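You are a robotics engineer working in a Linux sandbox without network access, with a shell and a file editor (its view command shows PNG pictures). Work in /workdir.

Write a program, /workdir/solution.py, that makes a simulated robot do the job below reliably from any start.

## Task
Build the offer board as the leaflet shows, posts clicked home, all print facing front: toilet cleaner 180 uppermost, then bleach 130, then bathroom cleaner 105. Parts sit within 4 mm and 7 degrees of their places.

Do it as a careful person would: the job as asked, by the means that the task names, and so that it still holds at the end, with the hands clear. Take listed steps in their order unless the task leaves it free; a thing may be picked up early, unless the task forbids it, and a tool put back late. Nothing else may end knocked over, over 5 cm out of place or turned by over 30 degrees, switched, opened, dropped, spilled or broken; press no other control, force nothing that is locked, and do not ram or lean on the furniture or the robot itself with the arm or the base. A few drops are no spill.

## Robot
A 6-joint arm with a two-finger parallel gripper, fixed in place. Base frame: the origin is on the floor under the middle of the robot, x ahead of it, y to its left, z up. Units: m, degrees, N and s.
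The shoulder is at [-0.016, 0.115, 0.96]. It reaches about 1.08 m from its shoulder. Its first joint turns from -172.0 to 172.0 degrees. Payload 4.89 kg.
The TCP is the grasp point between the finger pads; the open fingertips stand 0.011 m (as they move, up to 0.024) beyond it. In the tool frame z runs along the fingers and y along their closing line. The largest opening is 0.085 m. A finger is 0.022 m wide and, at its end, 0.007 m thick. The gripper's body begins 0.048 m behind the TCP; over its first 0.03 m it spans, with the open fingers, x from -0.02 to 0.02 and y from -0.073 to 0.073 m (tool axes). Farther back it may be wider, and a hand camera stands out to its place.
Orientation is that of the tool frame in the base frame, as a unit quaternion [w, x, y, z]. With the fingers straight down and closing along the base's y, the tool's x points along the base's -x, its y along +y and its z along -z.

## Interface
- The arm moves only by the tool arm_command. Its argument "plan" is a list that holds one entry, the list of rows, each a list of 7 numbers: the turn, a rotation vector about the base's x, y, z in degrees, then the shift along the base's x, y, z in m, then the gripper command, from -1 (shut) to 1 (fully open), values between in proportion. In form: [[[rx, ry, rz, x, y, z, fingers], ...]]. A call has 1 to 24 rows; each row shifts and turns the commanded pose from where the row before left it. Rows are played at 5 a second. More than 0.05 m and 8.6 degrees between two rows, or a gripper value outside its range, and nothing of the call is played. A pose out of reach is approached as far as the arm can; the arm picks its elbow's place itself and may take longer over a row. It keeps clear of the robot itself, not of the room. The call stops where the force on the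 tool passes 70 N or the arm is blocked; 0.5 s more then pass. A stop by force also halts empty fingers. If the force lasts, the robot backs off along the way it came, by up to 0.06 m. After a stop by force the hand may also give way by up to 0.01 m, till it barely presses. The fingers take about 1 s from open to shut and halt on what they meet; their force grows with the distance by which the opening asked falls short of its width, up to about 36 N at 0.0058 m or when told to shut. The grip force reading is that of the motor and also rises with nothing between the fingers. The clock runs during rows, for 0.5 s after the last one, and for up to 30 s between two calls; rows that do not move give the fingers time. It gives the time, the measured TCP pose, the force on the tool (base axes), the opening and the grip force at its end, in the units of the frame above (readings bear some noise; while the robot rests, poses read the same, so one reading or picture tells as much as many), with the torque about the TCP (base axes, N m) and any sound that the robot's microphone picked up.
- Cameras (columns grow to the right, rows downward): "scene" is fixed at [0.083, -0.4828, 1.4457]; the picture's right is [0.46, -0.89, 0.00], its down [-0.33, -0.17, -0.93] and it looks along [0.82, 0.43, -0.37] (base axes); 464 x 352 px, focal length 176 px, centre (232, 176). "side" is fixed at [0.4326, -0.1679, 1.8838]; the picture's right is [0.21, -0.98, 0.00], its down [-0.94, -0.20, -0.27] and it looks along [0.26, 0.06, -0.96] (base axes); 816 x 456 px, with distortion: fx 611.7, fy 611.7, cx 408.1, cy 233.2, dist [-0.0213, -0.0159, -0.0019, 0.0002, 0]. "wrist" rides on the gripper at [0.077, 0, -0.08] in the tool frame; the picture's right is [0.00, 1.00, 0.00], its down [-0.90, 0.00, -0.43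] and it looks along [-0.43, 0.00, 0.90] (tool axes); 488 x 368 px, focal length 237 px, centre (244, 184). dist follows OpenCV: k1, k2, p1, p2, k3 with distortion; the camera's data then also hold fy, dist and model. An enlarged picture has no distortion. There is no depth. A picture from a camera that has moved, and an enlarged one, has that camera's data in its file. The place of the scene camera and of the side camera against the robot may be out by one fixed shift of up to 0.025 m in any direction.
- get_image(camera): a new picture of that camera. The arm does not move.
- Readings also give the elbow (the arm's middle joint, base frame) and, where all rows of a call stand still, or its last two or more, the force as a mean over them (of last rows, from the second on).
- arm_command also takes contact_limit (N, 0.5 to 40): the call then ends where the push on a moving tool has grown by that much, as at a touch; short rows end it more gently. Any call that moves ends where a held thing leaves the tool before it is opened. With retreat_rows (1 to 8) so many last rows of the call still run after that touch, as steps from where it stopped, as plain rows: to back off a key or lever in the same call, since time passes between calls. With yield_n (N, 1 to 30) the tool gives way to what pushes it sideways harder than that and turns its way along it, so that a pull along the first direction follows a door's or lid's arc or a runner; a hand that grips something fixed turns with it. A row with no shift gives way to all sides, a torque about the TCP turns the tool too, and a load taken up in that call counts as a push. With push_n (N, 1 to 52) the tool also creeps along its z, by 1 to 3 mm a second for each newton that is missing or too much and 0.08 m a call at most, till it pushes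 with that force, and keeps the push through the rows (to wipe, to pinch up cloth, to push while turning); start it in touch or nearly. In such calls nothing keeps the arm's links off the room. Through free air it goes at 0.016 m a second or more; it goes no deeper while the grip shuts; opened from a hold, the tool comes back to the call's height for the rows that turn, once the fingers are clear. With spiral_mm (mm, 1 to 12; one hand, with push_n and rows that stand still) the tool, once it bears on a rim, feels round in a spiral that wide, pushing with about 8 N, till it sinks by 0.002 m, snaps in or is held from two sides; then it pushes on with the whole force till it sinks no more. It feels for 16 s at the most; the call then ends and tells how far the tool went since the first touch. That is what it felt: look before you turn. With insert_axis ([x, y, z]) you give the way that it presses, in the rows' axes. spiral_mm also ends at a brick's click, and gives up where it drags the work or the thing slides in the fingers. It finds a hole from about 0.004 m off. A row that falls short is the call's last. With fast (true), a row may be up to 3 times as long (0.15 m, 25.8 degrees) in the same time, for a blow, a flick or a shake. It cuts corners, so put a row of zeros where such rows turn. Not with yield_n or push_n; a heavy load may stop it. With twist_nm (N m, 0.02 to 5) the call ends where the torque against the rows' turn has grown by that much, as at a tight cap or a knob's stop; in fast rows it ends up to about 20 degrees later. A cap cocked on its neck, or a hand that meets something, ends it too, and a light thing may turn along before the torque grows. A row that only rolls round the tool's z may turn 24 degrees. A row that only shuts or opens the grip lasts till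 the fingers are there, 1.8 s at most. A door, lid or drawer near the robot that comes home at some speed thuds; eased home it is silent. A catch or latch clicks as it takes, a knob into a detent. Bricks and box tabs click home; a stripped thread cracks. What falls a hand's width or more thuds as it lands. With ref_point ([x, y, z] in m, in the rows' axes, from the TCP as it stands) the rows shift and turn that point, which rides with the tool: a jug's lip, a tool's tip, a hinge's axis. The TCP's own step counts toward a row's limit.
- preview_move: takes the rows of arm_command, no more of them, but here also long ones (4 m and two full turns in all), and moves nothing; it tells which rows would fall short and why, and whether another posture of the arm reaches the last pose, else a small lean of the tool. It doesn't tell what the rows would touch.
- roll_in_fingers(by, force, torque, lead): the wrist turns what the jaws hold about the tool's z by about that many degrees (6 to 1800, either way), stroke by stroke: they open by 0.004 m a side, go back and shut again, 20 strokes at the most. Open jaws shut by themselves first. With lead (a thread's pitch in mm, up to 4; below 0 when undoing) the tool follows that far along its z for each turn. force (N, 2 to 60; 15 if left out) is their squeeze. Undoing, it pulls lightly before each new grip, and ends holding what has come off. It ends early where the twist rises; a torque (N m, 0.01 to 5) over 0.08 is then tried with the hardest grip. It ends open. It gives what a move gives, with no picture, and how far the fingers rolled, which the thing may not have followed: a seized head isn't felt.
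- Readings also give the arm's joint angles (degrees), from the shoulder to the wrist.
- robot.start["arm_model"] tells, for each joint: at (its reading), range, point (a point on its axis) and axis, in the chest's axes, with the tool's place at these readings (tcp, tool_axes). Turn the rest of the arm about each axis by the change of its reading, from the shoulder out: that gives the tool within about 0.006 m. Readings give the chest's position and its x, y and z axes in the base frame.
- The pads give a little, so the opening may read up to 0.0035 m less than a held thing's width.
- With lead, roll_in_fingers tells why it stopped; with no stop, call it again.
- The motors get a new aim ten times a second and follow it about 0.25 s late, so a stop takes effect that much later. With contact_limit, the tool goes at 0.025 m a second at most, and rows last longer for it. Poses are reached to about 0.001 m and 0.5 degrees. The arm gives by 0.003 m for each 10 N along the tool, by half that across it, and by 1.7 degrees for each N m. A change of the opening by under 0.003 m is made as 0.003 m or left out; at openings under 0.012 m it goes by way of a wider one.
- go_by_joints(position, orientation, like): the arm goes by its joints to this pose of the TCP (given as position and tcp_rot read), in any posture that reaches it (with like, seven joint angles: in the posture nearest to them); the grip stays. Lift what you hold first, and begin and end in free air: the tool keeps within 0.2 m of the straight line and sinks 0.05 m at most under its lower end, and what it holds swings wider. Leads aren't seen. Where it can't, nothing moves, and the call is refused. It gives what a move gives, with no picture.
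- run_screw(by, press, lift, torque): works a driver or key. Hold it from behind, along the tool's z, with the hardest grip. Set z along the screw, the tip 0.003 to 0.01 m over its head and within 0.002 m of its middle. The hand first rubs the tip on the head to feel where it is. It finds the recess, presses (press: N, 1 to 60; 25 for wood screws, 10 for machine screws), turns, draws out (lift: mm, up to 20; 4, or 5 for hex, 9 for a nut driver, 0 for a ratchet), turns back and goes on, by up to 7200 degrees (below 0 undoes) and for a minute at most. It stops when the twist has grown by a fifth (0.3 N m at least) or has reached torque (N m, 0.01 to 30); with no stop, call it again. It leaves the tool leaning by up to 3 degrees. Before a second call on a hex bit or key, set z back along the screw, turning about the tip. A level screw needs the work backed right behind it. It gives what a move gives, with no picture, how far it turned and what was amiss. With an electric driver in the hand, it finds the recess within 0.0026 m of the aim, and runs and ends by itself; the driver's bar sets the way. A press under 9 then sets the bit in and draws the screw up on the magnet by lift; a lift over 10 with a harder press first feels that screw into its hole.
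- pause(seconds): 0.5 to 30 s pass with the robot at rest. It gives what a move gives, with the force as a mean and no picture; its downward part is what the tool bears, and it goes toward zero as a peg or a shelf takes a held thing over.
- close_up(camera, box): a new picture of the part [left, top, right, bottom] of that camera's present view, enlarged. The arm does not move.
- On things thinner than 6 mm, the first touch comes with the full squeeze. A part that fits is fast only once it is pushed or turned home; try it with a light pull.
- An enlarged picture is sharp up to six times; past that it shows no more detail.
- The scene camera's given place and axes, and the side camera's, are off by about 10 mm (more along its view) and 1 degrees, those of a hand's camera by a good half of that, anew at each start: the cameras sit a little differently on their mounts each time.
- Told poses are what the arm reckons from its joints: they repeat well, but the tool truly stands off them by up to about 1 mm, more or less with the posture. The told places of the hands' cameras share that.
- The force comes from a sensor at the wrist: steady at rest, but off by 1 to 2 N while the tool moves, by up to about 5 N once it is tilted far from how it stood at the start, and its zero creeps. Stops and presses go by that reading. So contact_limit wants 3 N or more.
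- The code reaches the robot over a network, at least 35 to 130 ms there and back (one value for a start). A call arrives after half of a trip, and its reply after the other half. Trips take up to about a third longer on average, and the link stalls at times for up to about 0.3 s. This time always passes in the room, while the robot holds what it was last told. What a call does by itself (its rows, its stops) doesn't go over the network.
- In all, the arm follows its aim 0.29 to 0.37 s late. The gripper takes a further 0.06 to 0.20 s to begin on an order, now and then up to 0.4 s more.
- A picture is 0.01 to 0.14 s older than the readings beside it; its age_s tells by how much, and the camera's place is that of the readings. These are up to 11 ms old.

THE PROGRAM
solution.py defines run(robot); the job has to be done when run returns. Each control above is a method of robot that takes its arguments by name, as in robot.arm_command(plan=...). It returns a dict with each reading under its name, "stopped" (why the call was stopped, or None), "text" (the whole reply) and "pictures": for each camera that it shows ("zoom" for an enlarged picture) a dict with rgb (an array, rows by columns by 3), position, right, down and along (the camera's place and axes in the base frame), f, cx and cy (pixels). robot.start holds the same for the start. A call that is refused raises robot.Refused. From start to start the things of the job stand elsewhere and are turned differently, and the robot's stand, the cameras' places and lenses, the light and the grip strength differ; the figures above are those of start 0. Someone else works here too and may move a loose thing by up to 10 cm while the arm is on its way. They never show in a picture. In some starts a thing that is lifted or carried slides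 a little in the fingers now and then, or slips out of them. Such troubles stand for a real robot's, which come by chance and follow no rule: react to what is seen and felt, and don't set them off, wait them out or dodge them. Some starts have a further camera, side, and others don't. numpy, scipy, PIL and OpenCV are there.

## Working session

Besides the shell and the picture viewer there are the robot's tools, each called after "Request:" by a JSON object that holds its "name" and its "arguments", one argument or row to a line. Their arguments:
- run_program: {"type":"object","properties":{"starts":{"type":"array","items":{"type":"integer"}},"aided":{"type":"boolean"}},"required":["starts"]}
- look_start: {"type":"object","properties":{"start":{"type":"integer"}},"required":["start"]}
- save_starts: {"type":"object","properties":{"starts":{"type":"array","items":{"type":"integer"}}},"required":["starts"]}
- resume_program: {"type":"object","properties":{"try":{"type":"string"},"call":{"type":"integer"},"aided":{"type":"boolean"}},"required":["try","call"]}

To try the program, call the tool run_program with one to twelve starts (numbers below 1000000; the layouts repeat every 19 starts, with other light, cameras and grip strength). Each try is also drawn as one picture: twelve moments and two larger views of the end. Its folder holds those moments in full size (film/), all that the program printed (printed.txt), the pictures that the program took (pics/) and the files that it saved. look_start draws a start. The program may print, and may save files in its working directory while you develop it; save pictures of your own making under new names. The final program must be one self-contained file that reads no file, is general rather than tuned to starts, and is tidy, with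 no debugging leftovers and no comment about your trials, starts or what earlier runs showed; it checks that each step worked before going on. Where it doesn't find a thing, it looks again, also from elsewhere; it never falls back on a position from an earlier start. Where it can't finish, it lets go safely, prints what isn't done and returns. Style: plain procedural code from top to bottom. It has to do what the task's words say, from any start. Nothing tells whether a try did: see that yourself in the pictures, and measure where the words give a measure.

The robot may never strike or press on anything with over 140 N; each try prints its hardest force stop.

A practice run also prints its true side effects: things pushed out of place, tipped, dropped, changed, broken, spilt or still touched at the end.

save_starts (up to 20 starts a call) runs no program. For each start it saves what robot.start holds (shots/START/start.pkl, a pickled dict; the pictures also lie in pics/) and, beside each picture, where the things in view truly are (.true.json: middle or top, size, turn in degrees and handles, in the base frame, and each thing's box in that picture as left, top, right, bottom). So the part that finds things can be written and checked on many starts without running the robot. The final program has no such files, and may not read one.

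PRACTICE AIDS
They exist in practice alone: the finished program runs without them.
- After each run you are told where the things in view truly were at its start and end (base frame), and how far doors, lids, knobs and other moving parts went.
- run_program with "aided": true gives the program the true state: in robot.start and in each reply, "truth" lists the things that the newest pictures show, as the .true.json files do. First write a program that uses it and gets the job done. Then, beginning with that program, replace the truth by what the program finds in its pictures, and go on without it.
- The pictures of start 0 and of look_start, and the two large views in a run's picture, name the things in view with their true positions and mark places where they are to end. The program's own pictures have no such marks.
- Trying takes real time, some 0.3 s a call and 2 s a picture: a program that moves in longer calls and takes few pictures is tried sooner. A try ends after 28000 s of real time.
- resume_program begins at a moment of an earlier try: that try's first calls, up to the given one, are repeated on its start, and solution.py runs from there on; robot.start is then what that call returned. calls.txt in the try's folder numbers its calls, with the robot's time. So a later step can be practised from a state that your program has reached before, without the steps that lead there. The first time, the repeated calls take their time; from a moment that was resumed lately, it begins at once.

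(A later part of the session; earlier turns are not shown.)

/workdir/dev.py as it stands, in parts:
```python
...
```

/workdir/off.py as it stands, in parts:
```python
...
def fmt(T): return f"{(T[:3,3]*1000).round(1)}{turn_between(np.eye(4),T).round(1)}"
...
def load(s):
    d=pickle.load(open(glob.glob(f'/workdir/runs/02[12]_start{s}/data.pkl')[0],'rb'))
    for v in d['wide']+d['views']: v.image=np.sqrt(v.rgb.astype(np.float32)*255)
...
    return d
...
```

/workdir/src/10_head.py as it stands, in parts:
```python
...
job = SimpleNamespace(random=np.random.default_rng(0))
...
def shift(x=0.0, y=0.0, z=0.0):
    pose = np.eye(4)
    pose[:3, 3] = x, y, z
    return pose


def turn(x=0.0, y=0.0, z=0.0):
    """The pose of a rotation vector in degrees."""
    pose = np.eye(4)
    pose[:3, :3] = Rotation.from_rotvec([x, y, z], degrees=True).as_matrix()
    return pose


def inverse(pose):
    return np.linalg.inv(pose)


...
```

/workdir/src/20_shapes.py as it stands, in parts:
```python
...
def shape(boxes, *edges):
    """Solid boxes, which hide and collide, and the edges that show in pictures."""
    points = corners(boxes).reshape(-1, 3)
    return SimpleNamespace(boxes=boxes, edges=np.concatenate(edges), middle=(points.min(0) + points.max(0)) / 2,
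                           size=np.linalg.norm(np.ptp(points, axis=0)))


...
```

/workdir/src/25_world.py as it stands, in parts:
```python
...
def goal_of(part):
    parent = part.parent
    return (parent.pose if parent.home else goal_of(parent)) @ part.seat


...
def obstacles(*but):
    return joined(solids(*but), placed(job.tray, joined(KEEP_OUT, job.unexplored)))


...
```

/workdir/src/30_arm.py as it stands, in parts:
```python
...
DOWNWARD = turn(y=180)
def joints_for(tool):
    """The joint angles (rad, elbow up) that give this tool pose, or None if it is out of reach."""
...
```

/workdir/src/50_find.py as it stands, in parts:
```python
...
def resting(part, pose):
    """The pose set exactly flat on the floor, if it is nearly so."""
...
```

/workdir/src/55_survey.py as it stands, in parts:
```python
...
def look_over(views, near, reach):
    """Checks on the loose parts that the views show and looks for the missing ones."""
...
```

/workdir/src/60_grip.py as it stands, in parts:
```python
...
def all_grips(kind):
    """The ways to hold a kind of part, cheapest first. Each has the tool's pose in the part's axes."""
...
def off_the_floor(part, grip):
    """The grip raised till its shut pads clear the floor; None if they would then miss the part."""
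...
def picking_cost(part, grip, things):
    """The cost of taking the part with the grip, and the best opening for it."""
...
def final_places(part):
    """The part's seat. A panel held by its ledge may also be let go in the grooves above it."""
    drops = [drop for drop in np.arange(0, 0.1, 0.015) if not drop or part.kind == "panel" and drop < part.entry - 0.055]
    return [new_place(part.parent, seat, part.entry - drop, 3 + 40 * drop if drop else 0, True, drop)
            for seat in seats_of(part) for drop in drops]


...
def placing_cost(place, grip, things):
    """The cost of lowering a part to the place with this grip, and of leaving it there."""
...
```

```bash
            if now and (not later or later.cost > now.cost + 2):
                carry(cap, now)
        except Setback as setback:
            print(f"{cap.name}: {setback}")
            recover(cap)


def prepare(robot):
    job.robot, job.held, job.wanted, job.clicked, job.refuted = robot, None, None, False, []
    note(robot.start)
    job.aim, job.asked_opening = job.tool, FULL_OPENING
    picture = robot.start["pictures"]["wrist"]
    job.mount = job.told_mount = inverse(job.tool) @ camera_pose(picture)
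    job.lens = as_view(picture)
    list_parts()


def build():
    for part in job.parts:
        if part.parent and not part.home:
            checkpoint()
            if not fit_part(part):
                break
    go_to_view(apply(job.base.pose, (0, 0, 0.12)), 0, 55, 0.38)


def run(robot):
    prepare(robot)
    try:
        survey()
        clear_the_back()
        build()
    except (Setback, robot.Refused) as setback:
        print(f"Stopped: {setback}")
    missing = [part.name for part in job.parts if part.parent and not part.home]
    print("Not done: " + ", ".join(missing) if missing else "The offer board is built.")
E
sed -i 's/^from itertools import groupby, product/from functools import cache\nfrom itertools import groupby, product/' src/10_head.py
cat > dev.py <<'E'


# ---- development hooks
import pickle as _pk, time as _tm, copy as _cp, traceback as _tb
np.set_printoptions(suppress=True, linewidth=200, precision=2)
RESUME=None
_T={}; _t0=_tm.time(); _log=open('log.txt','a'); _truth={}
def fmt(T): return f"{(T[:3,3]*1000).round(1)}{turn_between(np.eye(4),T).round(1)}"
def _true(p):
    key={'panel':p.colour,'tile':{'0':'zero','1':'one','2':'two','3':'three','4':'four','5':'five','7':'seven','8':'eight'}.get(p.digit),'post':'sign post'}.get(p.kind,p.kind)
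    c=middle_of(p,p.pose); ts=[t for t in _truth.get('now',[]) if key in t['name']]
    if not ts: return ''
    t=min(ts,key=lambda t:np.linalg.norm(c-t['centre']))
    return f" err{((c-t['centre'])*1000).round(0)} tilt {np.degrees(np.arccos(np.clip(p.pose[2,2],-1,1))):.0f}/{t.get('tilt')}"
def trace(*a):
    out=[]
    for x in a:
        if isinstance(x,np.ndarray): out.append(fmt(x) if x.shape==(4,4) else str(x.round(1)))
        elif isinstance(x,float): out.append(f"{x:.3g}")
        elif isinstance(x,SimpleNamespace): out.append(x.name+(' LOST' if x.pose is None else ' '+fmt(inverse(job.tray)@x.pose)+(' sure' if x.sure else '')+_true(x)))
        else: out.append(str(x).replace("'",""))
    _log.write(f"[{job.calls}] "+' '.join(out)+'\n'); _log.flush()
_print=print
def print(*a): trace('!!!!!',*a); _print(f'[{job.calls}]',*a)
def _state(): return {k:v for k,v in vars(job).items() if k not in ('robot','lens')}
def keep(tag,part,views):
    vs=[_cp.copy(v) for v in views]
    for v in vs: del v.image
    _pk.dump(dict(views=vs,job=_state(),part=part,truth=_truth.get('now')),open(f'k{job.calls:04d}_{tag}.pkl','wb'))
class _Count:
    def __init__(s,r): s.r=r; s.start=r.start; s.Refused=r.Refused
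    def __getattr__(s,n):
        def f(**k):
            job.calls+=1
            t=_tm.time(); r=getattr(s.r,n)(**k)
            _T[n]=round(_T.get(n,0)+_tm.time()-t,1); _T['all']=round(_tm.time()-_t0)
            if r.get('truth'):
                tr=r['truth']; _truth['now']=tr['things'] if isinstance(tr,dict) and 'things' in tr else tr
            h=r['text'].partition('heard:')[2].split('\n')[0]
            if h: trace('heard',h)
            if r.get('stopped') and 'contact_limit' not in k: trace('STOPPED',r['stopped'])
            return r
        return f
def checkpoint(): _pk.dump(dict(_state(),lens=job.lens),open(f'ck{job.calls:04d}.pkl','wb'))
_run=run
def run(robot):
    job.calls=0
    try:
        if RESUME and robot.start['t']>0:
            vars(job).update(_pk.load(open('/workdir/runs/'+RESUME,'rb'))); job.robot=_Count(robot)
            if 'tcp_rot' in robot.start: note(robot.start)
            for p in job.parts: p.shape=SHAPES[p.kind]
            build()
        else: _run(_Count(robot))
        job.robot.get_image(camera='wrist')
        for p in job.parts:
            if p.pose is not None and p.parent: trace('end',p)
    except Exception: print(_tb.format_exc()[-900:])
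    trace(_T); _print(_T)
E
cat > off.py <<'E'
import glob,pickle,time,sys,json
exec(''.join(open(f).read() for f in sorted(glob.glob('/workdir/src/[0-8]*.py'))))
np.set_printoptions(suppress=True,linewidth=170,precision=4)
def fmt(T): return f"{(T[:3,3]*1000).round(1)}{turn_between(np.eye(4),T).round(1)}"
VERBOSE=[False]
def trace(*a):
    if VERBOSE[0]: print(*[fmt(x) if isinstance(x,np.ndarray) and x.shape==(4,4) else f'{x:.3g}' if isinstance(x,float) else (x.name+(' LOST' if x.pose is None else fmt(inverse(job.tray)@x.pose))) if isinstance(x,SimpleNamespace) else x for x in a])
def keep(*a): pass
def overlay(view,items,k=1,blockers=joined()):
    im=cv2.resize(view.rgb[:,:,::-1],None,fx=k,fy=k,interpolation=cv2.INTER_CUBIC)
    for model,T in items:
        pts,_,_=edge_points(model,T,view,blockers)
        for u in project(view,apply(T,pts))[0]: cv2.circle(im,tuple(map(int,((u+.5)*k-.5)*16)),14,(255,0,255),-1,cv2.LINE_AA,4)
    return im
def sheet(ims,cols,f='/workdir/view/a.png'):
    while len(ims)%cols: ims=ims+[ims[0]*0]
    cv2.imwrite(f,np.vstack([np.hstack(ims[i:i+cols]) for i in range(0,len(ims),cols)]))
def truth(s):
    out={}
    for f in glob.glob(f'/workdir/shots/{s%19}/pics/*.true.json'):
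        for t in json.load(open(f))['things']: out[(t['name'],tuple(t['centre']))]=t
    return list(out.values())
def load(s):
    d=pickle.load(open(glob.glob(f'/workdir/runs/02[12]_start{s}/data.pkl')[0],'rb'))
    for v in d['wide']+d['views']: v.image=np.sqrt(v.rgb.astype(np.float32)*255)
    vars(job).update(d['job']); job.held=job.wanted=None; job.refuted=[]; job.unexplored=joined(); list_parts(); job.base.pose=d['B']; job.base.home=True
    return d
def kept(pattern):
    d=pickle.load(open(sorted(glob.glob('/workdir/runs/'+pattern))[0],'rb')); vars(job).update(d['job'])
    for v in d['views']: v.image=np.sqrt(v.rgb.astype(np.float32)*255)
    for p in job.parts: p.shape=SHAPES[p.kind]
    return d['part'],d['views'],d['truth']
STARTS=[41,42,45,47,49,50,51,53,54,39,44,56]
E
cat > /tmp/h1.py <<'E'
exec(open('/workdir/off.py').read())
# dry planning
for s in map(int,sys.argv[1:]):
    d=load(s); t=time.time(); look_over(d['wide'],job.tray[:3,3],1); print(s,'look',round(time.time()-t),[p.name for p in job.parts if p.pose is None])
    job.tool=job.aim=shift(0.5,0,1.1)@DOWNWARD; job.opening=job.asked_opening=0.085
    for p in job.parts:
        if not p.parent: continue
        job.wanted=p
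        if p.pose is not None:
            t=time.time(); m=best_move(p,final_places(p),obstacles(p)); t1=time.time()-t
            if m is None: print(p.name,'NO MOVE',round(t1,1))
            else:
                job.opening=job.asked_opening=m.opening; A=p.pose@m.grip.tool@shift(z=-STANDOFF)
                r1=route(job.aim,A,carried_boxes(),obstacles())
                job.held=p; job.in_hand=inverse(m.grip.tool); job.tool=A=shift(z=0.05)@p.pose@m.grip.tool; job.opening=m.grip.width; job.asked_opening=0
                G=shift(z=m.place.entry+HOVER)@pose_of(m.place)@m.grip.tool
                r=route(A,G,carried_boxes(),obstacles()); job.held=None; job.aim=drawn_back(pose_of(m.place)@m.grip.tool,0.06)
                print(f"{p.name[:22]:22} c{m.cost:.1f} z",(p.pose@m.grip.tool)[:3,2].round(1),'drop',m.place.drop,'route',r1 and len(r1),r and (len(r),round(max((q@job.in_hand)[2,3] for q in r)-0.771,2)),round(t1,1),round(time.time()-t,1))
        p.pose=goal_of(p); p.home=True
E
python3 /tmp/h1.py 49 54
```

```text
49 look 17 []
left post              c0.0 z [ 0. -0. -1.] drop 0.0 route 16 (17, np.float64(0.05)) 0.2 0.2
right post             c0.0 z [-0.  0. -1.] drop 0.0 route 20 (13, np.float64(0.05)) 0.0 0.0
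bathroom cleaner panel c0.2 z [ 0. -0. -1.] drop 0.0 route 28 (26, np.float64(0.25)) 0.2 0.3
figure 1 for the bathr c1.2 z [-0.  -0.2 -1. ] drop 0.0 route 52 (21, np.float64(0.13)) 0.4 0.5
figure 0 for the bathr c1.5 z [ 0.  -0.2 -1. ] drop 0.0 route 56 (19, np.float64(0.13)) 0.2 0.4
figure 5 for the bathr c1.8 z [ 0.  -0.4 -0.9] drop 0.0 route 29 (32, np.float64(0.25)) 0.2 0.3
bleach panel           c0.2 z [ 0. -0. -1.] drop 0.0 route 30 (23, np.float64(0.25)) 0.0 0.1
figure 1 for the bleac c1.1 z [ 0.  -0.2 -1. ] drop 0.0 route 54 (23, np.float64(0.15)) 0.2 0.4
figure 3 for the bleac c1.4 z [ 0.  -0.2 -1. ] drop 0.0 route 54 (29, np.float64(0.15)) 0.2 0.4
figure 0 for the bleac c1.8 z [ 0.  -0.4 -0.9] drop 0.0 route 23 (25, np.float64(0.25)) 0.3 0.4
toilet cleaner panel NO MOVE 0.7
figure 1 for the toile c1.0 z [-0.  0. -1.] drop 0.0 route None (31, np.float64(0.21)) 0.2 0.5
figure 8 for the toile c1.0 z [-0. -0. -1.] drop 0.0 route 26 (27, np.float64(0.21)) 0.2 0.3
figure 0 for the toile c1.0 z [ 0.  -0.1 -1. ] drop 0.0 route 23 (25, np.float64(0.25)) 0.2 0.3
header                 c0.3 z [ 0. -0. -1.] drop 0.0 route 26 (23, np.float64(0.25)) 0.2 0.2
cap of the left post   c0.4 z [ 0.1  0.2 -1. ] drop 0.0 route 41 (42, np.float64(0.25)) 0.5 0.7
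cap of the right post  c0.6 z [-0.2 -0.1 -1. ] drop 0.0 route 30 (34, np.float64(0.25)) 0.5 0.6
star                   c0.0 z [ 0. -0. -1.] drop 0.0 route 16 (18, np.float64(0.26)) 0.1 0.2
54 look 17 []
left post              c0.0 z [-0.  0. -1.] drop 0.0 route 20 (17, np.float64(0.05)) 0.0 0.0
right post             c0.0 z [ 0. -0. -1.] drop 0.0 route 20 (13, np.float64(0.06)) 0.0 0.0
bathroom cleaner panel c0.2 z [ 0. -0. -1.] drop 0.0 route 27 (44, np.float64(0.25)) 0.1 0.1
figure 1 for the bathr c1.2 z [-0.  -0.2 -1. ] drop 0.0 route 52 (21, np.float64(0.13)) 0.2 0.3
figure 0 for the bathr c1.5 z [ 0.  -0.2 -1. ] drop 0.0 route 54 (19, np.float64(0.13)) 0.2 0.4
figure 5 for the bathr c1.8 z [-0.  -0.4 -0.9] drop 0.0 route 29 (32, np.float64(0.25)) 0.2 0.3
bleach panel           c0.2 z [ 0. -0. -1.] drop 0.0 route 56 (51, np.float64(0.25)) 0.1 0.2
figure 1 for the bleac c1.1 z [ 0.  -0.2 -1. ] drop 0.0 route 54 (23, np.float64(0.15)) 0.2 0.4
figure 3 for the bleac c1.4 z [ 0.  -0.2 -1. ] drop 0.0 route 54 (25, np.float64(0.15)) 0.2 0.4
figure 0 for the bleac c2.1 z [ 0.  -0.4 -0.9] drop 0.0 route 23 (25, np.float64(0.25)) 0.4 0.5
toilet cleaner panel   c0.2 z [-0. -0. -1.] drop 0.0 route 28 (24, np.float64(0.25)) 0.0 0.1
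figure 1 for the toile c1.0 z [ 0.  0. -1.] drop 0.0 route 26 (31, np.float64(0.21)) 0.2 0.3
figure 8 for the toile c1.0 z [-0.  0. -1.] drop 0.0 route 26 (27, np.float64(0.21)) 0.1 0.3
figure 0 for the toile c1.0 z [ 0.  -0.1 -1. ] drop 0.0 route 23 (25, np.float64(0.25)) 0.2 0.3
header                 c0.3 z [-0. -0. -1.] drop 0.0 route 25 (23, np.float64(0.26)) 0.0 0.1
cap of the left post   c0.3 z [-0.1 -0.1 -1. ] drop 0.0 route 37 (38, np.float64(0.25)) 0.1 0.2
cap of the right post  c1.1 z [-0.3 -0.1 -1. ] drop 0.0 route 31 (29, np.float64(0.25)) 0.2 0.3
star                   c0.0 z [ 0. -0. -1.] drop 0.0 route 26 (18, np.float64(0.26)) 0.0 0.0
```

```bash
cd /workdir && cat > /tmp/h2.py <<'E'
exec(open('/workdir/off.py').read())
d=load(49); look_over(d['wide'],job.tray[:3,3],1)
job.tool=job.aim=shift(0.5,0,1.1)@DOWNWARD; job.opening=job.asked_opening=0.085
for p in job.parts:
    if p.colour=='teal': break
    if p.parent: p.pose=goal_of(p); p.home=True
print(fmt(inverse(job.tray)@p.pose))
p.pose=shift(0.426,0.23,0.755)@turn(z=180)@turn(y=90)@shift(*-p.shape.middle); p.pose=resting(p,p.pose); print(fmt(inverse(job.tray)@p.pose))
things=obstacles(p)
for g in all_grips('panel'):
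    if g.width==0.01 and g.cost<2.9 and g.point[1]==0.03:
        g2=off_the_floor(p,g)
        T=goal_of(p)@g.tool
        print(round(g.cost,2),g.tool[:3,2].round(1),g.tool[:3,0].round(1),g2 and picking_cost(p,g2,things),[round(placing_cost(pl,g,things),1) for pl in final_places(p)], None if joints_for(T) is None else np.degrees(joints_for(T)).round())
pickle.dump(vars(job),open('/tmp/j49.pkl','wb'))
E
python3 /tmp/h2.py
```

```text
[-211.   231.9  -29. ][-127.2    0.1  127.2]
[-211.3  231.8  -29. ][ 127.3    0.  -127.3]
2.0 [1. 0. 0.] [ 0. -1.  0.] (0, 0.034) [np.float64(inf), np.float64(inf), np.float64(inf), np.float64(inf)] None
2.08 [1.  0.1 0. ] [ 0.1 -1.   0. ] (0, 0.034) [np.float64(inf), np.float64(inf), np.float64(inf), np.float64(inf)] None
2.08 [ 1.  -0.1  0. ] [-0.1 -1.   0. ] (0, 0.034) [inf, np.float64(inf), np.float64(inf), np.float64(inf)] None
2.17 [1.  0.2 0. ] [ 0.2 -1.   0. ] (0.20816696042870375, 0.034) [np.float64(inf), np.float64(inf), np.float64(inf), np.float64(inf)] None
2.17 [ 1.  -0.2  0. ] [-0.2 -1.   0. ] (0.20816696042870375, 0.034) [inf, np.float64(inf), np.float64(inf), np.float64(inf)] None
2.25 [ 1.  -0.3  0. ] [0.3 1.  0. ] (0.4559628484172496, 0.034) [np.float64(inf), np.float64(inf), np.float64(inf), np.float64(inf)] None
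2.25 [1.  0.3 0. ] [ 0.3 -1.   0. ] (0.4559628484172496, 0.034) [np.float64(inf), np.float64(inf), np.float64(inf), np.float64(inf)] None
2.25 [ 1.  -0.3  0. ] [-0.3 -1.   0. ] (0.4559628484172496, 0.034) [inf, np.float64(inf), np.float64(inf), np.float64(inf)] None
2.33 [ 0.9 -0.3  0. ] [0.3 0.9 0. ] (1.2593167912558507, 0.016) [np.float64(inf), np.float64(inf), np.float64(inf), np.float64(inf)] None
2.33 [0.9 0.3 0. ] [ 0.3 -0.9  0. ] (1.2592010188264076, 0.016) [np.float64(inf), np.float64(inf), np.float64(inf), np.float64(inf)] None
2.33 [ 0.9 -0.3  0. ] [-0.3 -0.9  0. ] (1.2593167912558507, 0.016) [inf, np.float64(inf), np.float64(inf), np.float64(inf)] None
2.42 [ 0.9 -0.4  0. ] [0.4 0.9 0. ] (1.3901707194998245, 0.016) [np.float64(inf), np.float64(inf), np.float64(inf), np.float64(inf)] None
2.42 [0.9 0.4 0. ] [ 0.4 -0.9  0. ] (1.3900733491664532, 0.016) [np.float64(inf), np.float64(inf), np.float64(inf), np.float64(inf)] None
2.42 [ 0.9 -0.4  0. ] [-0.4 -0.9  0. ] (1.3901707194998245, 0.016) [inf, np.float64(inf), np.float64(inf), np.float64(inf)] None
2.5 [ 0.9 -0.5  0. ] [0.5 0.9 0. ] (1.5043506495092034, 0.016) [np.float64(inf), np.float64(inf), np.float64(inf), np.float64(inf)] None
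2.5 [1. 0. 0.] [0. 1. 0.] (0, 0.034) [inf, np.float64(inf), np.float64(inf), np.float64(inf)] None
2.5 [0.9 0.5 0. ] [ 0.5 -0.9  0. ] (1.5042677252707524, 0.016) [np.float64(inf), np.float64(inf), np.float64(inf), np.float64(inf)] None
2.5 [ 0.9 -0.5  0. ] [-0.5 -0.9  0. ] (1.5043506495092034, 0.016) [inf, np.float64(inf), np.float64(inf), np.float64(inf)] None
2.58 [ 1.  -0.1  0. ] [0.1 1.  0. ] (0, 0.034) [np.float64(inf), np.float64(inf), np.float64(inf), np.float64(inf)] None
2.58 [1.  0.1 0. ] [-0.1  1.   0. ] (0, 0.034) [inf, np.float64(inf), np.float64(inf), np.float64(inf)] None
2.67 [ 1.  -0.2  0. ] [0.2 1.  0. ] (0.20816696042870375, 0.034) [np.float64(inf), np.float64(inf), np.float64(inf), np.float64(inf)] None
2.67 [1.  0.2 0. ] [-0.2  1.   0. ] (0.20816696042870375, 0.034) [inf, np.float64(inf), np.float64(inf), np.float64(inf)] None
2.75 [1.  0.3 0. ] [-0.3  1.   0. ] (0.4559628484172496, 0.034) [inf, np.float64(inf), np.float64(inf), np.float64(inf)] None
2.83 [0.9 0.3 0. ] [-0.3  0.9  0. ] (1.2592010188264076, 0.016) [inf, np.float64(inf), np.float64(inf), np.float64(inf)] None
```

```bash
cd /workdir && python3 - <<'E'
import pickle,numpy as np
d=pickle.load(open('shots/11/start.pkl','rb'))
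m=d['arm_model']
for k,v in (m.items() if isinstance(m,dict) else enumerate(m)): print(k,v)
print(d.keys()); print(d['text'][:500])
E
grep -rhi "fall short\|falls short\|short of\|itself" runs/*/printed.txt | sort | uniq -c | sort -rn | head -8 | cut -c1-330
```

```text
at [20.43, 12.92, 0.0, 89.28, 102.22, 90.04, 20.38]
range [[-170.0, 170.0], [-95.0, 112.0], [0.0, 0.0], [2.0, 164.0], [-66.0, 273.0], [-170.0, 170.0], [-175.0, 175.0]]
point [[0.06, 0.0, 0.0], [0.0118, 0.1293, 0.0], [0.0118, 0.1293, 0.0], [0.1466, 0.0397, 0.4142], [0.5056, 0.1735, 0.3315], [0.4613, 0.2925, 0.3315], [0.5551, 0.3273, 0.2315]]
axis [[0.0, 0.0, 1.0], [-0.3491, 0.9371, 0.0], [0.0, 0.0, 0.0], [-0.3491, 0.9371, 0.0], [0.3491, -0.9371, 0.0], [-0.9371, -0.3491, -0.0005], [0.0007, -0.0005, -1.0]]
slides [False, False, False, False, False, False, False]
tcp [0.5552, 0.3273, 0.0895]
tool_axes [[-1.0, -0.0008, -0.0007], [-0.0008, 1.0, -0.0005], [0.0007, -0.0005, -1.0]]
dict_keys(['stopped', 'text', 't', 'position', 'tcp_rot', 'force', 'wrist_torque', 'grip_width', 'gripper_force', 'joint angles', 'elbow', 'chest position', 'chest axes', 'pictures', 'arm_model'])
t: 0.0
position: [0.5551, 0.3274, 1.0493]
tcp_rot: [0.0, 0.0, 1.0, 0.0]
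force: [0.0, 0.0, 0.0]
wrist_torque: [0.0, 0.0, 0.0]
grip_width: 0.0851
gripper_force: 0.1
joint angles: [20.4, 12.9, 0.0, 89.3, 102.2, 90.0, 20.4]
elbow: [0.147, 0.04, 1.374]
chest position: [-0.0001, 0.0, 0.9601]
chest axes: [[1.0, 0.0, 0.0], [0.0, 1.0, 0.0], [0.0, 0.0, 1.0]]
      1 {'stopped': None, 'text': 'would fall short: row 2 (row 2: joint 3 at its end (1 is at the shoulder); short by 0.068 m and 0.0 degrees; no clear posture reaches the last pose from here; it does with the tool turned by [0.0, -30.0, 0.0] degrees about the base axes)', 'would fall short': 'row 2 (row 2: joint 3 at its end (
```

```bash
cd /workdir && wc -l src/*.py dev.py off.py && cat src/10_head.py src/20_shapes.py src/25_world.py
```

```text
  116 src/10_head.py
  108 src/20_shapes.py
  109 src/25_world.py
  151 src/30_arm.py
   92 src/35_route.py
  155 src/40_fit.py
   19 src/45_calibrate.py
  294 src/50_find.py
  185 src/55_survey.py
  167 src/60_grip.py
  197 src/70_handle.py
  133 src/80_main.py
   59 dev.py
   33 off.py
 1818 total
"""Builds the offer board of the leaflet: posts, three priced panels, header, caps and star.

Every part is found and measured with the wrist camera, by fitting its known shape to the
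pictures. Poses are 4 x 4 matrices. A part's own axes are those it has in the finished board
(x to the back, y to the left, z up), with the origin in the middle of its lower edge.
"""
from functools import cache
from itertools import groupby, product
from types import SimpleNamespace

import cv2
import numpy as np
from scipy.ndimage import gaussian_filter1d, map_coordinates
from scipy.optimize import least_squares
from scipy.spatial.transform import Rotation

job = SimpleNamespace(random=np.random.default_rng(0))


class Setback(Exception):
    """A step did not work; the text says why."""


# ---------------------------------------------------------------- poses and boxes

def shift(x=0.0, y=0.0, z=0.0):
    pose = np.eye(4)
    pose[:3, 3] = x, y, z
    return pose


def turn(x=0.0, y=0.0, z=0.0):
    """The pose of a rotation vector in degrees."""
    pose = np.eye(4)
    pose[:3, :3] = Rotation.from_rotvec([x, y, z], degrees=True).as_matrix()
    return pose


def inverse(pose):
    return np.linalg.inv(pose)


def apply(pose, points):
    return np.asarray(points) @ pose[:3, :3].T + pose[:3, 3]


def turn_between(a, b):
    """The rotation vector (degrees, base axes) that takes pose a to pose b."""
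    return Rotation.from_matrix(b[:3, :3] @ a[:3, :3].T).as_rotvec(degrees=True)


def distance(a, b):
    return float(np.linalg.norm(a[:3, 3] - b[:3, 3]))


def angle(a, b):
    return float(np.linalg.norm(turn_between(a, b)))


def nudged(pose, step):
    """The pose moved in its own axes by three shifts (m) and three turns (rad)."""
    return pose @ shift(*step[:3]) @ turn(*np.degrees(step[3:]))


def box(x0, x1, y0, y1, z0, z1):
    """A set of one box. Each box is a 3 x 5 array: its axes, its middle, its half sizes."""
    low, high = np.array([x0, y0, z0]), np.array([x1, y1, z1])
    return np.c_[np.eye(3), (low + high) / 2, np.abs(high - low) / 2][None]


def joined(*sets):
    return np.concatenate([np.zeros((0, 3, 5)), *sets])


def placed(pose, boxes):
    boxes = boxes.copy()
    boxes[:, :, :4] = pose[:3, :3] @ boxes[:, :, :4]
    boxes[:, :, 3] += pose[:3, 3]
    return boxes


def corners(boxes):
    signs = np.array([[x, y, z] for x in (-1, 1) for y in (-1, 1) for z in (-1, 1)])
    return np.einsum("nij,nkj->nki", boxes[:, :, :3], signs * boxes[:, None, :, 4]) + boxes[:, None, :, 3]


def gap(first, second, limit=0.03):
    """The least distance between two sets of boxes, up to the limit; below 0 they overlap."""
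    reach = [np.einsum("nij,nj->ni", np.abs(s[:, :, :3]), s[:, :, 4]) for s in (first, second)]
    apart = np.abs(first[:, None, :, 3] - second[None, :, :, 3]) - reach[0][:, None] - reach[1][None]
    i, j = np.nonzero(apart.max(2) < limit)
    if not len(i):
        return limit
    a, b = first[i], second[j]
    axes_a, axes_b = a[:, :, :3].transpose(0, 2, 1), b[:, :, :3].transpose(0, 2, 1)
    crossed = np.cross(axes_a[:, :, None], axes_b[:, None]).reshape(-1, 9, 3)
    crossed /= np.maximum(np.linalg.norm(crossed, axis=2, keepdims=True), 1e-6)
    axes = np.concatenate([axes_a, axes_b, crossed], 1)
    free = np.abs(axes @ (a[:, :, 3:4] - b[:, :, 3:4]))
    for s in (a, b):
        free -= np.abs(axes @ s[:, :, :3]) @ s[:, :, 4:]
    free[np.linalg.norm(axes, axis=2) < 0.5] = -1.0
    return min(limit, float(free.max(1).min()))


def hidden(eye, points, boxes):
    """Which of the points some box hides from the eye."""
    start = np.einsum("nij,ni->nj", boxes[:, :, :3], eye - boxes[:, :, 3])[:, None]
    way = (points - eye) @ boxes[:, :, :3]
    way[np.abs(way) < 1e-9] = 1e-9
    half = np.maximum(boxes[:, None, :, 4] - 0.0002, 0)
    a, b = (-half - start) / way, (half - start) / way
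    enter, leave = np.minimum(a, b).max(2), np.maximum(a, b).min(2)
    return ((enter < leave) & (enter < 1) & (leave > 0)).any(0)


# ---------------------------------------------------------------- the kit

def outline(points):
    points = np.array(points, float)
    return np.stack([points, np.roll(points, -1, 0)], 1)


def level_outline(half_x, half_y, z, x=0.0, y=0.0):
    return outline([(x + i * half_x, y + j * half_y, z) for i, j in ((-1, -1), (1, -1), (1, 1), (-1, 1))])


def box_edges(boxes):
    pairs = [(i, i | bit) for i in range(8) for bit in (1, 2, 4) if not i & bit]
    return corners(boxes)[:, pairs].reshape(-1, 2, 3)


def shape(boxes, *edges):
    """Solid boxes, which hide and collide, and the edges that show in pictures."""
    points = corners(boxes).reshape(-1, 3)
    return SimpleNamespace(boxes=boxes, edges=np.concatenate(edges), middle=(points.min(0) + points.max(0)) / 2,
                           size=np.linalg.norm(np.ptp(points, axis=0)))


OFFERS = [("bathroom cleaner", "orange", "105"), ("bleach", "blue", "130"), ("toilet cleaner", "teal", "180")]
POST_Y = (0.111, -0.111)
POST_LENGTH = 0.2155
SOCKET_DEPTH = 0.015
PANEL_HEIGHT = 0.05
SLOT_X, SLOT_Y = -0.0206, (-0.002, -0.036, -0.070)
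LEDGE_TOP, SLOT_FLOOR = 0.010, 0.003
HEADER_TOP, STAR_DEPTH = 0.053, 0.012
CAP_DEPTH = 0.01


def base_shape():
    """The base, with its origin on top, midway between the sockets."""
    slab = box(-0.05, 0.04, -0.14, 0.14, -0.0195, 0)
    stripe = outline([(-0.0502, 0.1355 * i, z) for i, z in ((-1, -0.0037), (1, -0.0037), (1, -0.0167), (-1, -0.0167))])
    return shape(slab, box_edges(slab), stripe, *[level_outline(0.0093, 0.0133, 0, y=y) for y in POST_Y])


def post_shape():
    bar = box(-0.008, 0.008, -0.012, 0.012, 0, POST_LENGTH)
    grooves = box_edges(box(-0.0023, 0.0023, -0.012, 0.012, 0.02, POST_LENGTH - 0.005))
    return shape(bar, [e for e in box_edges(bar) if e[:, 2].min() < 0.1],
                 [e for e in grooves if e[0, 2] != e[1, 2]], level_outline(0.0028, 0.0011, POST_LENGTH),
                 *[level_outline(0.00165, 0.012, POST_LENGTH, x=x) for x in (-0.00635, 0.00635)])


def panel_shape():
    boxes = joined(box(-0.002, 0.002, -0.1075, 0.1075, 0, PANEL_HEIGHT),
                   box(-0.028, -0.002, -0.092, 0.092, 0, LEDGE_TOP))
    return shape(boxes, box_edges(boxes), *[level_outline(0.0035, 0.0147, LEDGE_TOP, SLOT_X, y) for y in SLOT_Y])


def header_shape():
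    boxes = joined(box(-0.002, 0.002, -0.1075, 0.1075, 0, 0.04), box(-0.007, 0.007, -0.016, 0.016, 0.039, HEADER_TOP))
    return shape(boxes, box_edges(boxes), level_outline(0.0035, 0.0095, HEADER_TOP))


def tile_shape():
    plate = box(-0.002, 0.002, -0.013, 0.013, 0, 0.04)
    return shape(plate, box_edges(plate))


def cap_shape():
    block = box(-0.012, 0.012, -0.016, 0.016, 0, 0.016)
    return shape(block, box_edges(block), level_outline(0.0095, 0.0135, 0))


def star_shape():
    square = box(-0.002, 0.002, -0.0208, 0.0208, -0.0208, 0.0208)
    boxes = joined(*[placed(shift(z=0.044) @ turn(x=a), square) for a in (15, 45, 75)],
                   box(-0.002, 0.002, -0.008, 0.008, 0, 0.03))
    rim = [((0.024 if k % 2 else 0.03) * np.sin(k * np.pi / 12),
            0.044 + (0.024 if k % 2 else 0.03) * np.cos(k * np.pi / 12)) for k in range(-10, 11)]
    rim += [(0.008, 0.0205), (0.008, 0.0), (-0.008, 0.0), (-0.008, 0.0205)]
    return shape(boxes, *[outline([(x, y, z) for y, z in rim]) for x in (-0.002, 0.002)],
                 [[(-0.002, y, z), (0.002, y, z)] for y, z in rim])


SHAPES = {"base": base_shape(), "post": post_shape(), "panel": panel_shape(), "header": header_shape(),
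          "tile": tile_shape(), "cap": cap_shape(), "star": star_shape()}
# The turns that lay each kind on a side, and those that leave its outline the same.
SIX_SIDES = [turn(), turn(y=90), turn(y=-90), turn(x=90), turn(x=-90), turn(x=180)]
RESTS = {"base": [turn()], "post": [turn(), turn(y=90), turn(x=90)], "panel": [turn(), turn(y=90), turn(y=-123)],
         "header": [turn(), turn(y=83), turn(y=97)], "tile": [turn(), turn(y=90), turn(x=90)],
         "cap": [turn(), turn(y=90), turn(x=90)], "star": [turn(), turn(y=90)]}
LOOKALIKES = {"post": [turn(x=180)], "cap": [turn(x=180)], "header": [turn(z=180)], "star": [turn(z=180)],
              "tile": [turn(x=180), turn(y=180), turn(z=180)], "panel": [], "base": []}
# The printed field on the front of a part: half its width, its lower and its upper end.
PRINT_FIELDS = {"tile": (0.0115, 0.01, 0.038), "header": (0.08, 0.012, 0.032), "star": (0.019, 0.036, 0.052)}
DIGITS = dict(zip("01234578", np.array([[[dot == "#" for dot in cell] for cell in row.split()] for row in """
    ...####... ...####... ...####... ...####... .....###.. .#######.. .########. ...####...
    ..######.. ...####... ..######.. ..######.. ....####.. .#######.. .########. ..######..
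    .###..###. ....###... .###..###. ..##..###. ....####.. .###...... ......##.. .###..###.
    .##....##. ....###... ..#...###. ......###. ...#####.. .###...... ......##.. .###..###.
    .##....##. ....###... ......###. .....###.. ..###.##.. .#######.. .....###.. ..######..
    .##....##. ....###... .....###.. ....####.. ..##..##.. .########. .....##... ..######..
    .##....##. ....###... .....###.. ....####.. .###..##.. .###..###. ....###... .###..###.
    .##....##. ....###... ....###... ......###. ####.####. ......###. ....##.... .###..###.
    .###..###. ....###... ..####.... ..#...###. #########. ..#...###. ...###.... .###..###.
    .########. ....###... .######... .###..###. .########. .########. ...###.... .########.
    ..######.. ....###... .########. ..######.. ......##.. ..######.. ...##..... ..######..
    ...####... ....###... .########. ...####... ......##.. ...####... ...##..... ...####...
    """.strip().splitlines()], np.float32).transpose(1, 0, 2)))


# ---------------------------------------------------------------- what stands where

# The table, the tray and its holders, in axes that lie on top of the base as it comes on the tray.
TRAY_TOP = -0.022
TABLE = box(-0.237, 0.5, -0.62, 0.62, -0.1, -0.031)
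TRAY = joined(box(-0.2, 0.12, -0.41, 0.41, -0.031, TRAY_TOP), box(-0.185, -0.049, -0.385, -0.16, TRAY_TOP, -0.013),
              box(-0.162, -0.138, -0.025, 0.025, TRAY_TOP, -0.013), box(0.066, 0.094, 0.17, 0.4, TRAY_TOP, -0.012),
              box(0.035, 0.085, -0.3475, -0.1975, TRAY_TOP, -0.005))
# Room that the arm keeps out of: the cloths and the leaflet behind the tray, and beyond the table's ends.
KEEP_OUT = joined(box(0.17, 0.5, -0.6, 0.6, -0.031, 0.05),
                  placed(shift(0.165, 0, -0.031) @ turn(y=24), box(0, 0.2, -0.56, -0.07, 0, 0.31)),
                  box(-0.237, 0.5, -0.9, -0.66, -0.1, 1), box(-0.237, 0.5, 0.72, 0.9, -0.1, 0.3))
HOLDERS = {"post": [shift(0.06, y, -0.02) for y in (-0.225, -0.32)],
           "tile": [shift(x, y, -0.02) for x in (-0.165, -0.117, -0.069) for y in (-0.185, -0.243, -0.301, -0.359)],
           "header": [shift(0.08, 0.285, -0.02)], "star": [shift(-0.15, 0, -0.02)], "panel": [], "cap": []}
HOLDER_DEPTHS = {"post": 0.015, "tile": 0.007, "header": 0.008, "star": 0.007}


def new_part(name, kind, colour, parent=None, seat=None, entry=0.0, digit=None):
    """A part ends at its seat in the parent's axes, which lies by entry under where it first touches."""
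    part = SimpleNamespace(name=name, kind=kind, colour=colour, shape=SHAPES[kind], parent=parent, seat=seat,
                           entry=entry, digit=digit, pose=None, last_seen=None, sure=False, home=False,
                           clicked=False)
    job.parts.append(part)
    return part


def list_parts():
    """The base, the parts in the order of the leaflet, and the spare figures."""
    job.parts = []
    base = job.base = new_part("base", "base", "dark")
    posts = [new_part(f"{side} post", "post", "grey", base, shift(0, y, -SOCKET_DEPTH), SOCKET_DEPTH)
             for side, y in zip(("left", "right"), POST_Y)]
    post_top = POST_LENGTH - SOCKET_DEPTH
    for row, (name, colour, price) in enumerate(OFFERS):
        level = row * PANEL_HEIGHT
        panel = new_part(f"{name} panel", "panel", colour, base, shift(z=level), post_top - level)
        for digit, y in zip(price, SLOT_Y):
            new_part(f"figure {digit} for the {name}", "tile", "white", panel, shift(SLOT_X, y, SLOT_FLOOR),
                     LEDGE_TOP - SLOT_FLOOR, digit)
    level = len(OFFERS) * PANEL_HEIGHT
    header = new_part("header", "header", "yellow", base, shift(z=level), post_top - level)
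    for post in posts:
        new_part(f"cap of the {post.name}", "cap", "dark", post, shift(z=POST_LENGTH - CAP_DEPTH), CAP_DEPTH)
    new_part("star", "star", "red", header, shift(z=HEADER_TOP - STAR_DEPTH), STAR_DEPTH)
    for digit in DIGITS:
        if not any(digit in price for _, _, price in OFFERS):
            new_part(f"spare figure {digit}", "tile", "white", digit=digit)


def move_part(part, pose):
    """Corrects the pose of a part, and that of all that is built onto it."""
    for child in job.parts:
        if child.parent is part and child.home:
            move_part(child, pose @ inverse(part.pose) @ child.pose)
    part.pose = pose


def lose(part, pose):
    part.pose, part.last_seen, part.sure, part.home = None, middle_of(part, pose), False, False


def ancestors(part):
    return [part.parent, *ancestors(part.parent)] if part.parent else []


def goal_of(part):
    parent = part.parent
    return (parent.pose if parent.home else goal_of(parent)) @ part.seat


def middle_of(part, pose):
    return apply(pose, part.shape.middle)


def points_of(part, pose):
    return corners(placed(pose, part.shape.boxes)).reshape(-1, 3)


def known_parts(*but):
    """All parts that have been found, but for these and the one in the hand."""
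    return [part for part in job.parts if part.pose is not None and not any(part is p for p in (job.held, *but))]


def part_boxes(*but):
    return joined(*[placed(part.pose, part.shape.boxes) for part in known_parts(*but)])


def floors():
    """The level things on which a part can lie."""
    base = [] if job.base.pose is None else [placed(job.base.pose, job.base.shape.boxes)]
    return joined(placed(job.tray, TABLE), placed(job.tray, TRAY), *base)


def solids(*but):
    return joined(placed(job.tray, joined(TABLE, TRAY)), part_boxes(*but))


def obstacles(*but):
    return joined(solids(*but), placed(job.tray, joined(KEEP_OUT, job.unexplored)))


def level_at(points):
    """The height of the floor under each point."""
    level = np.full(points.shape[:-1], floors()[0, 2, 3] + TABLE[0, 2, 4])
    for floor in floors():
        over = np.all(np.abs((points - floor[:, 3]) @ floor[:, :2]) < floor[:2, 4], -1)
        level = np.where(over, np.maximum(level, floor[2, 3] + floor[2, 4]), level)
    return level
```

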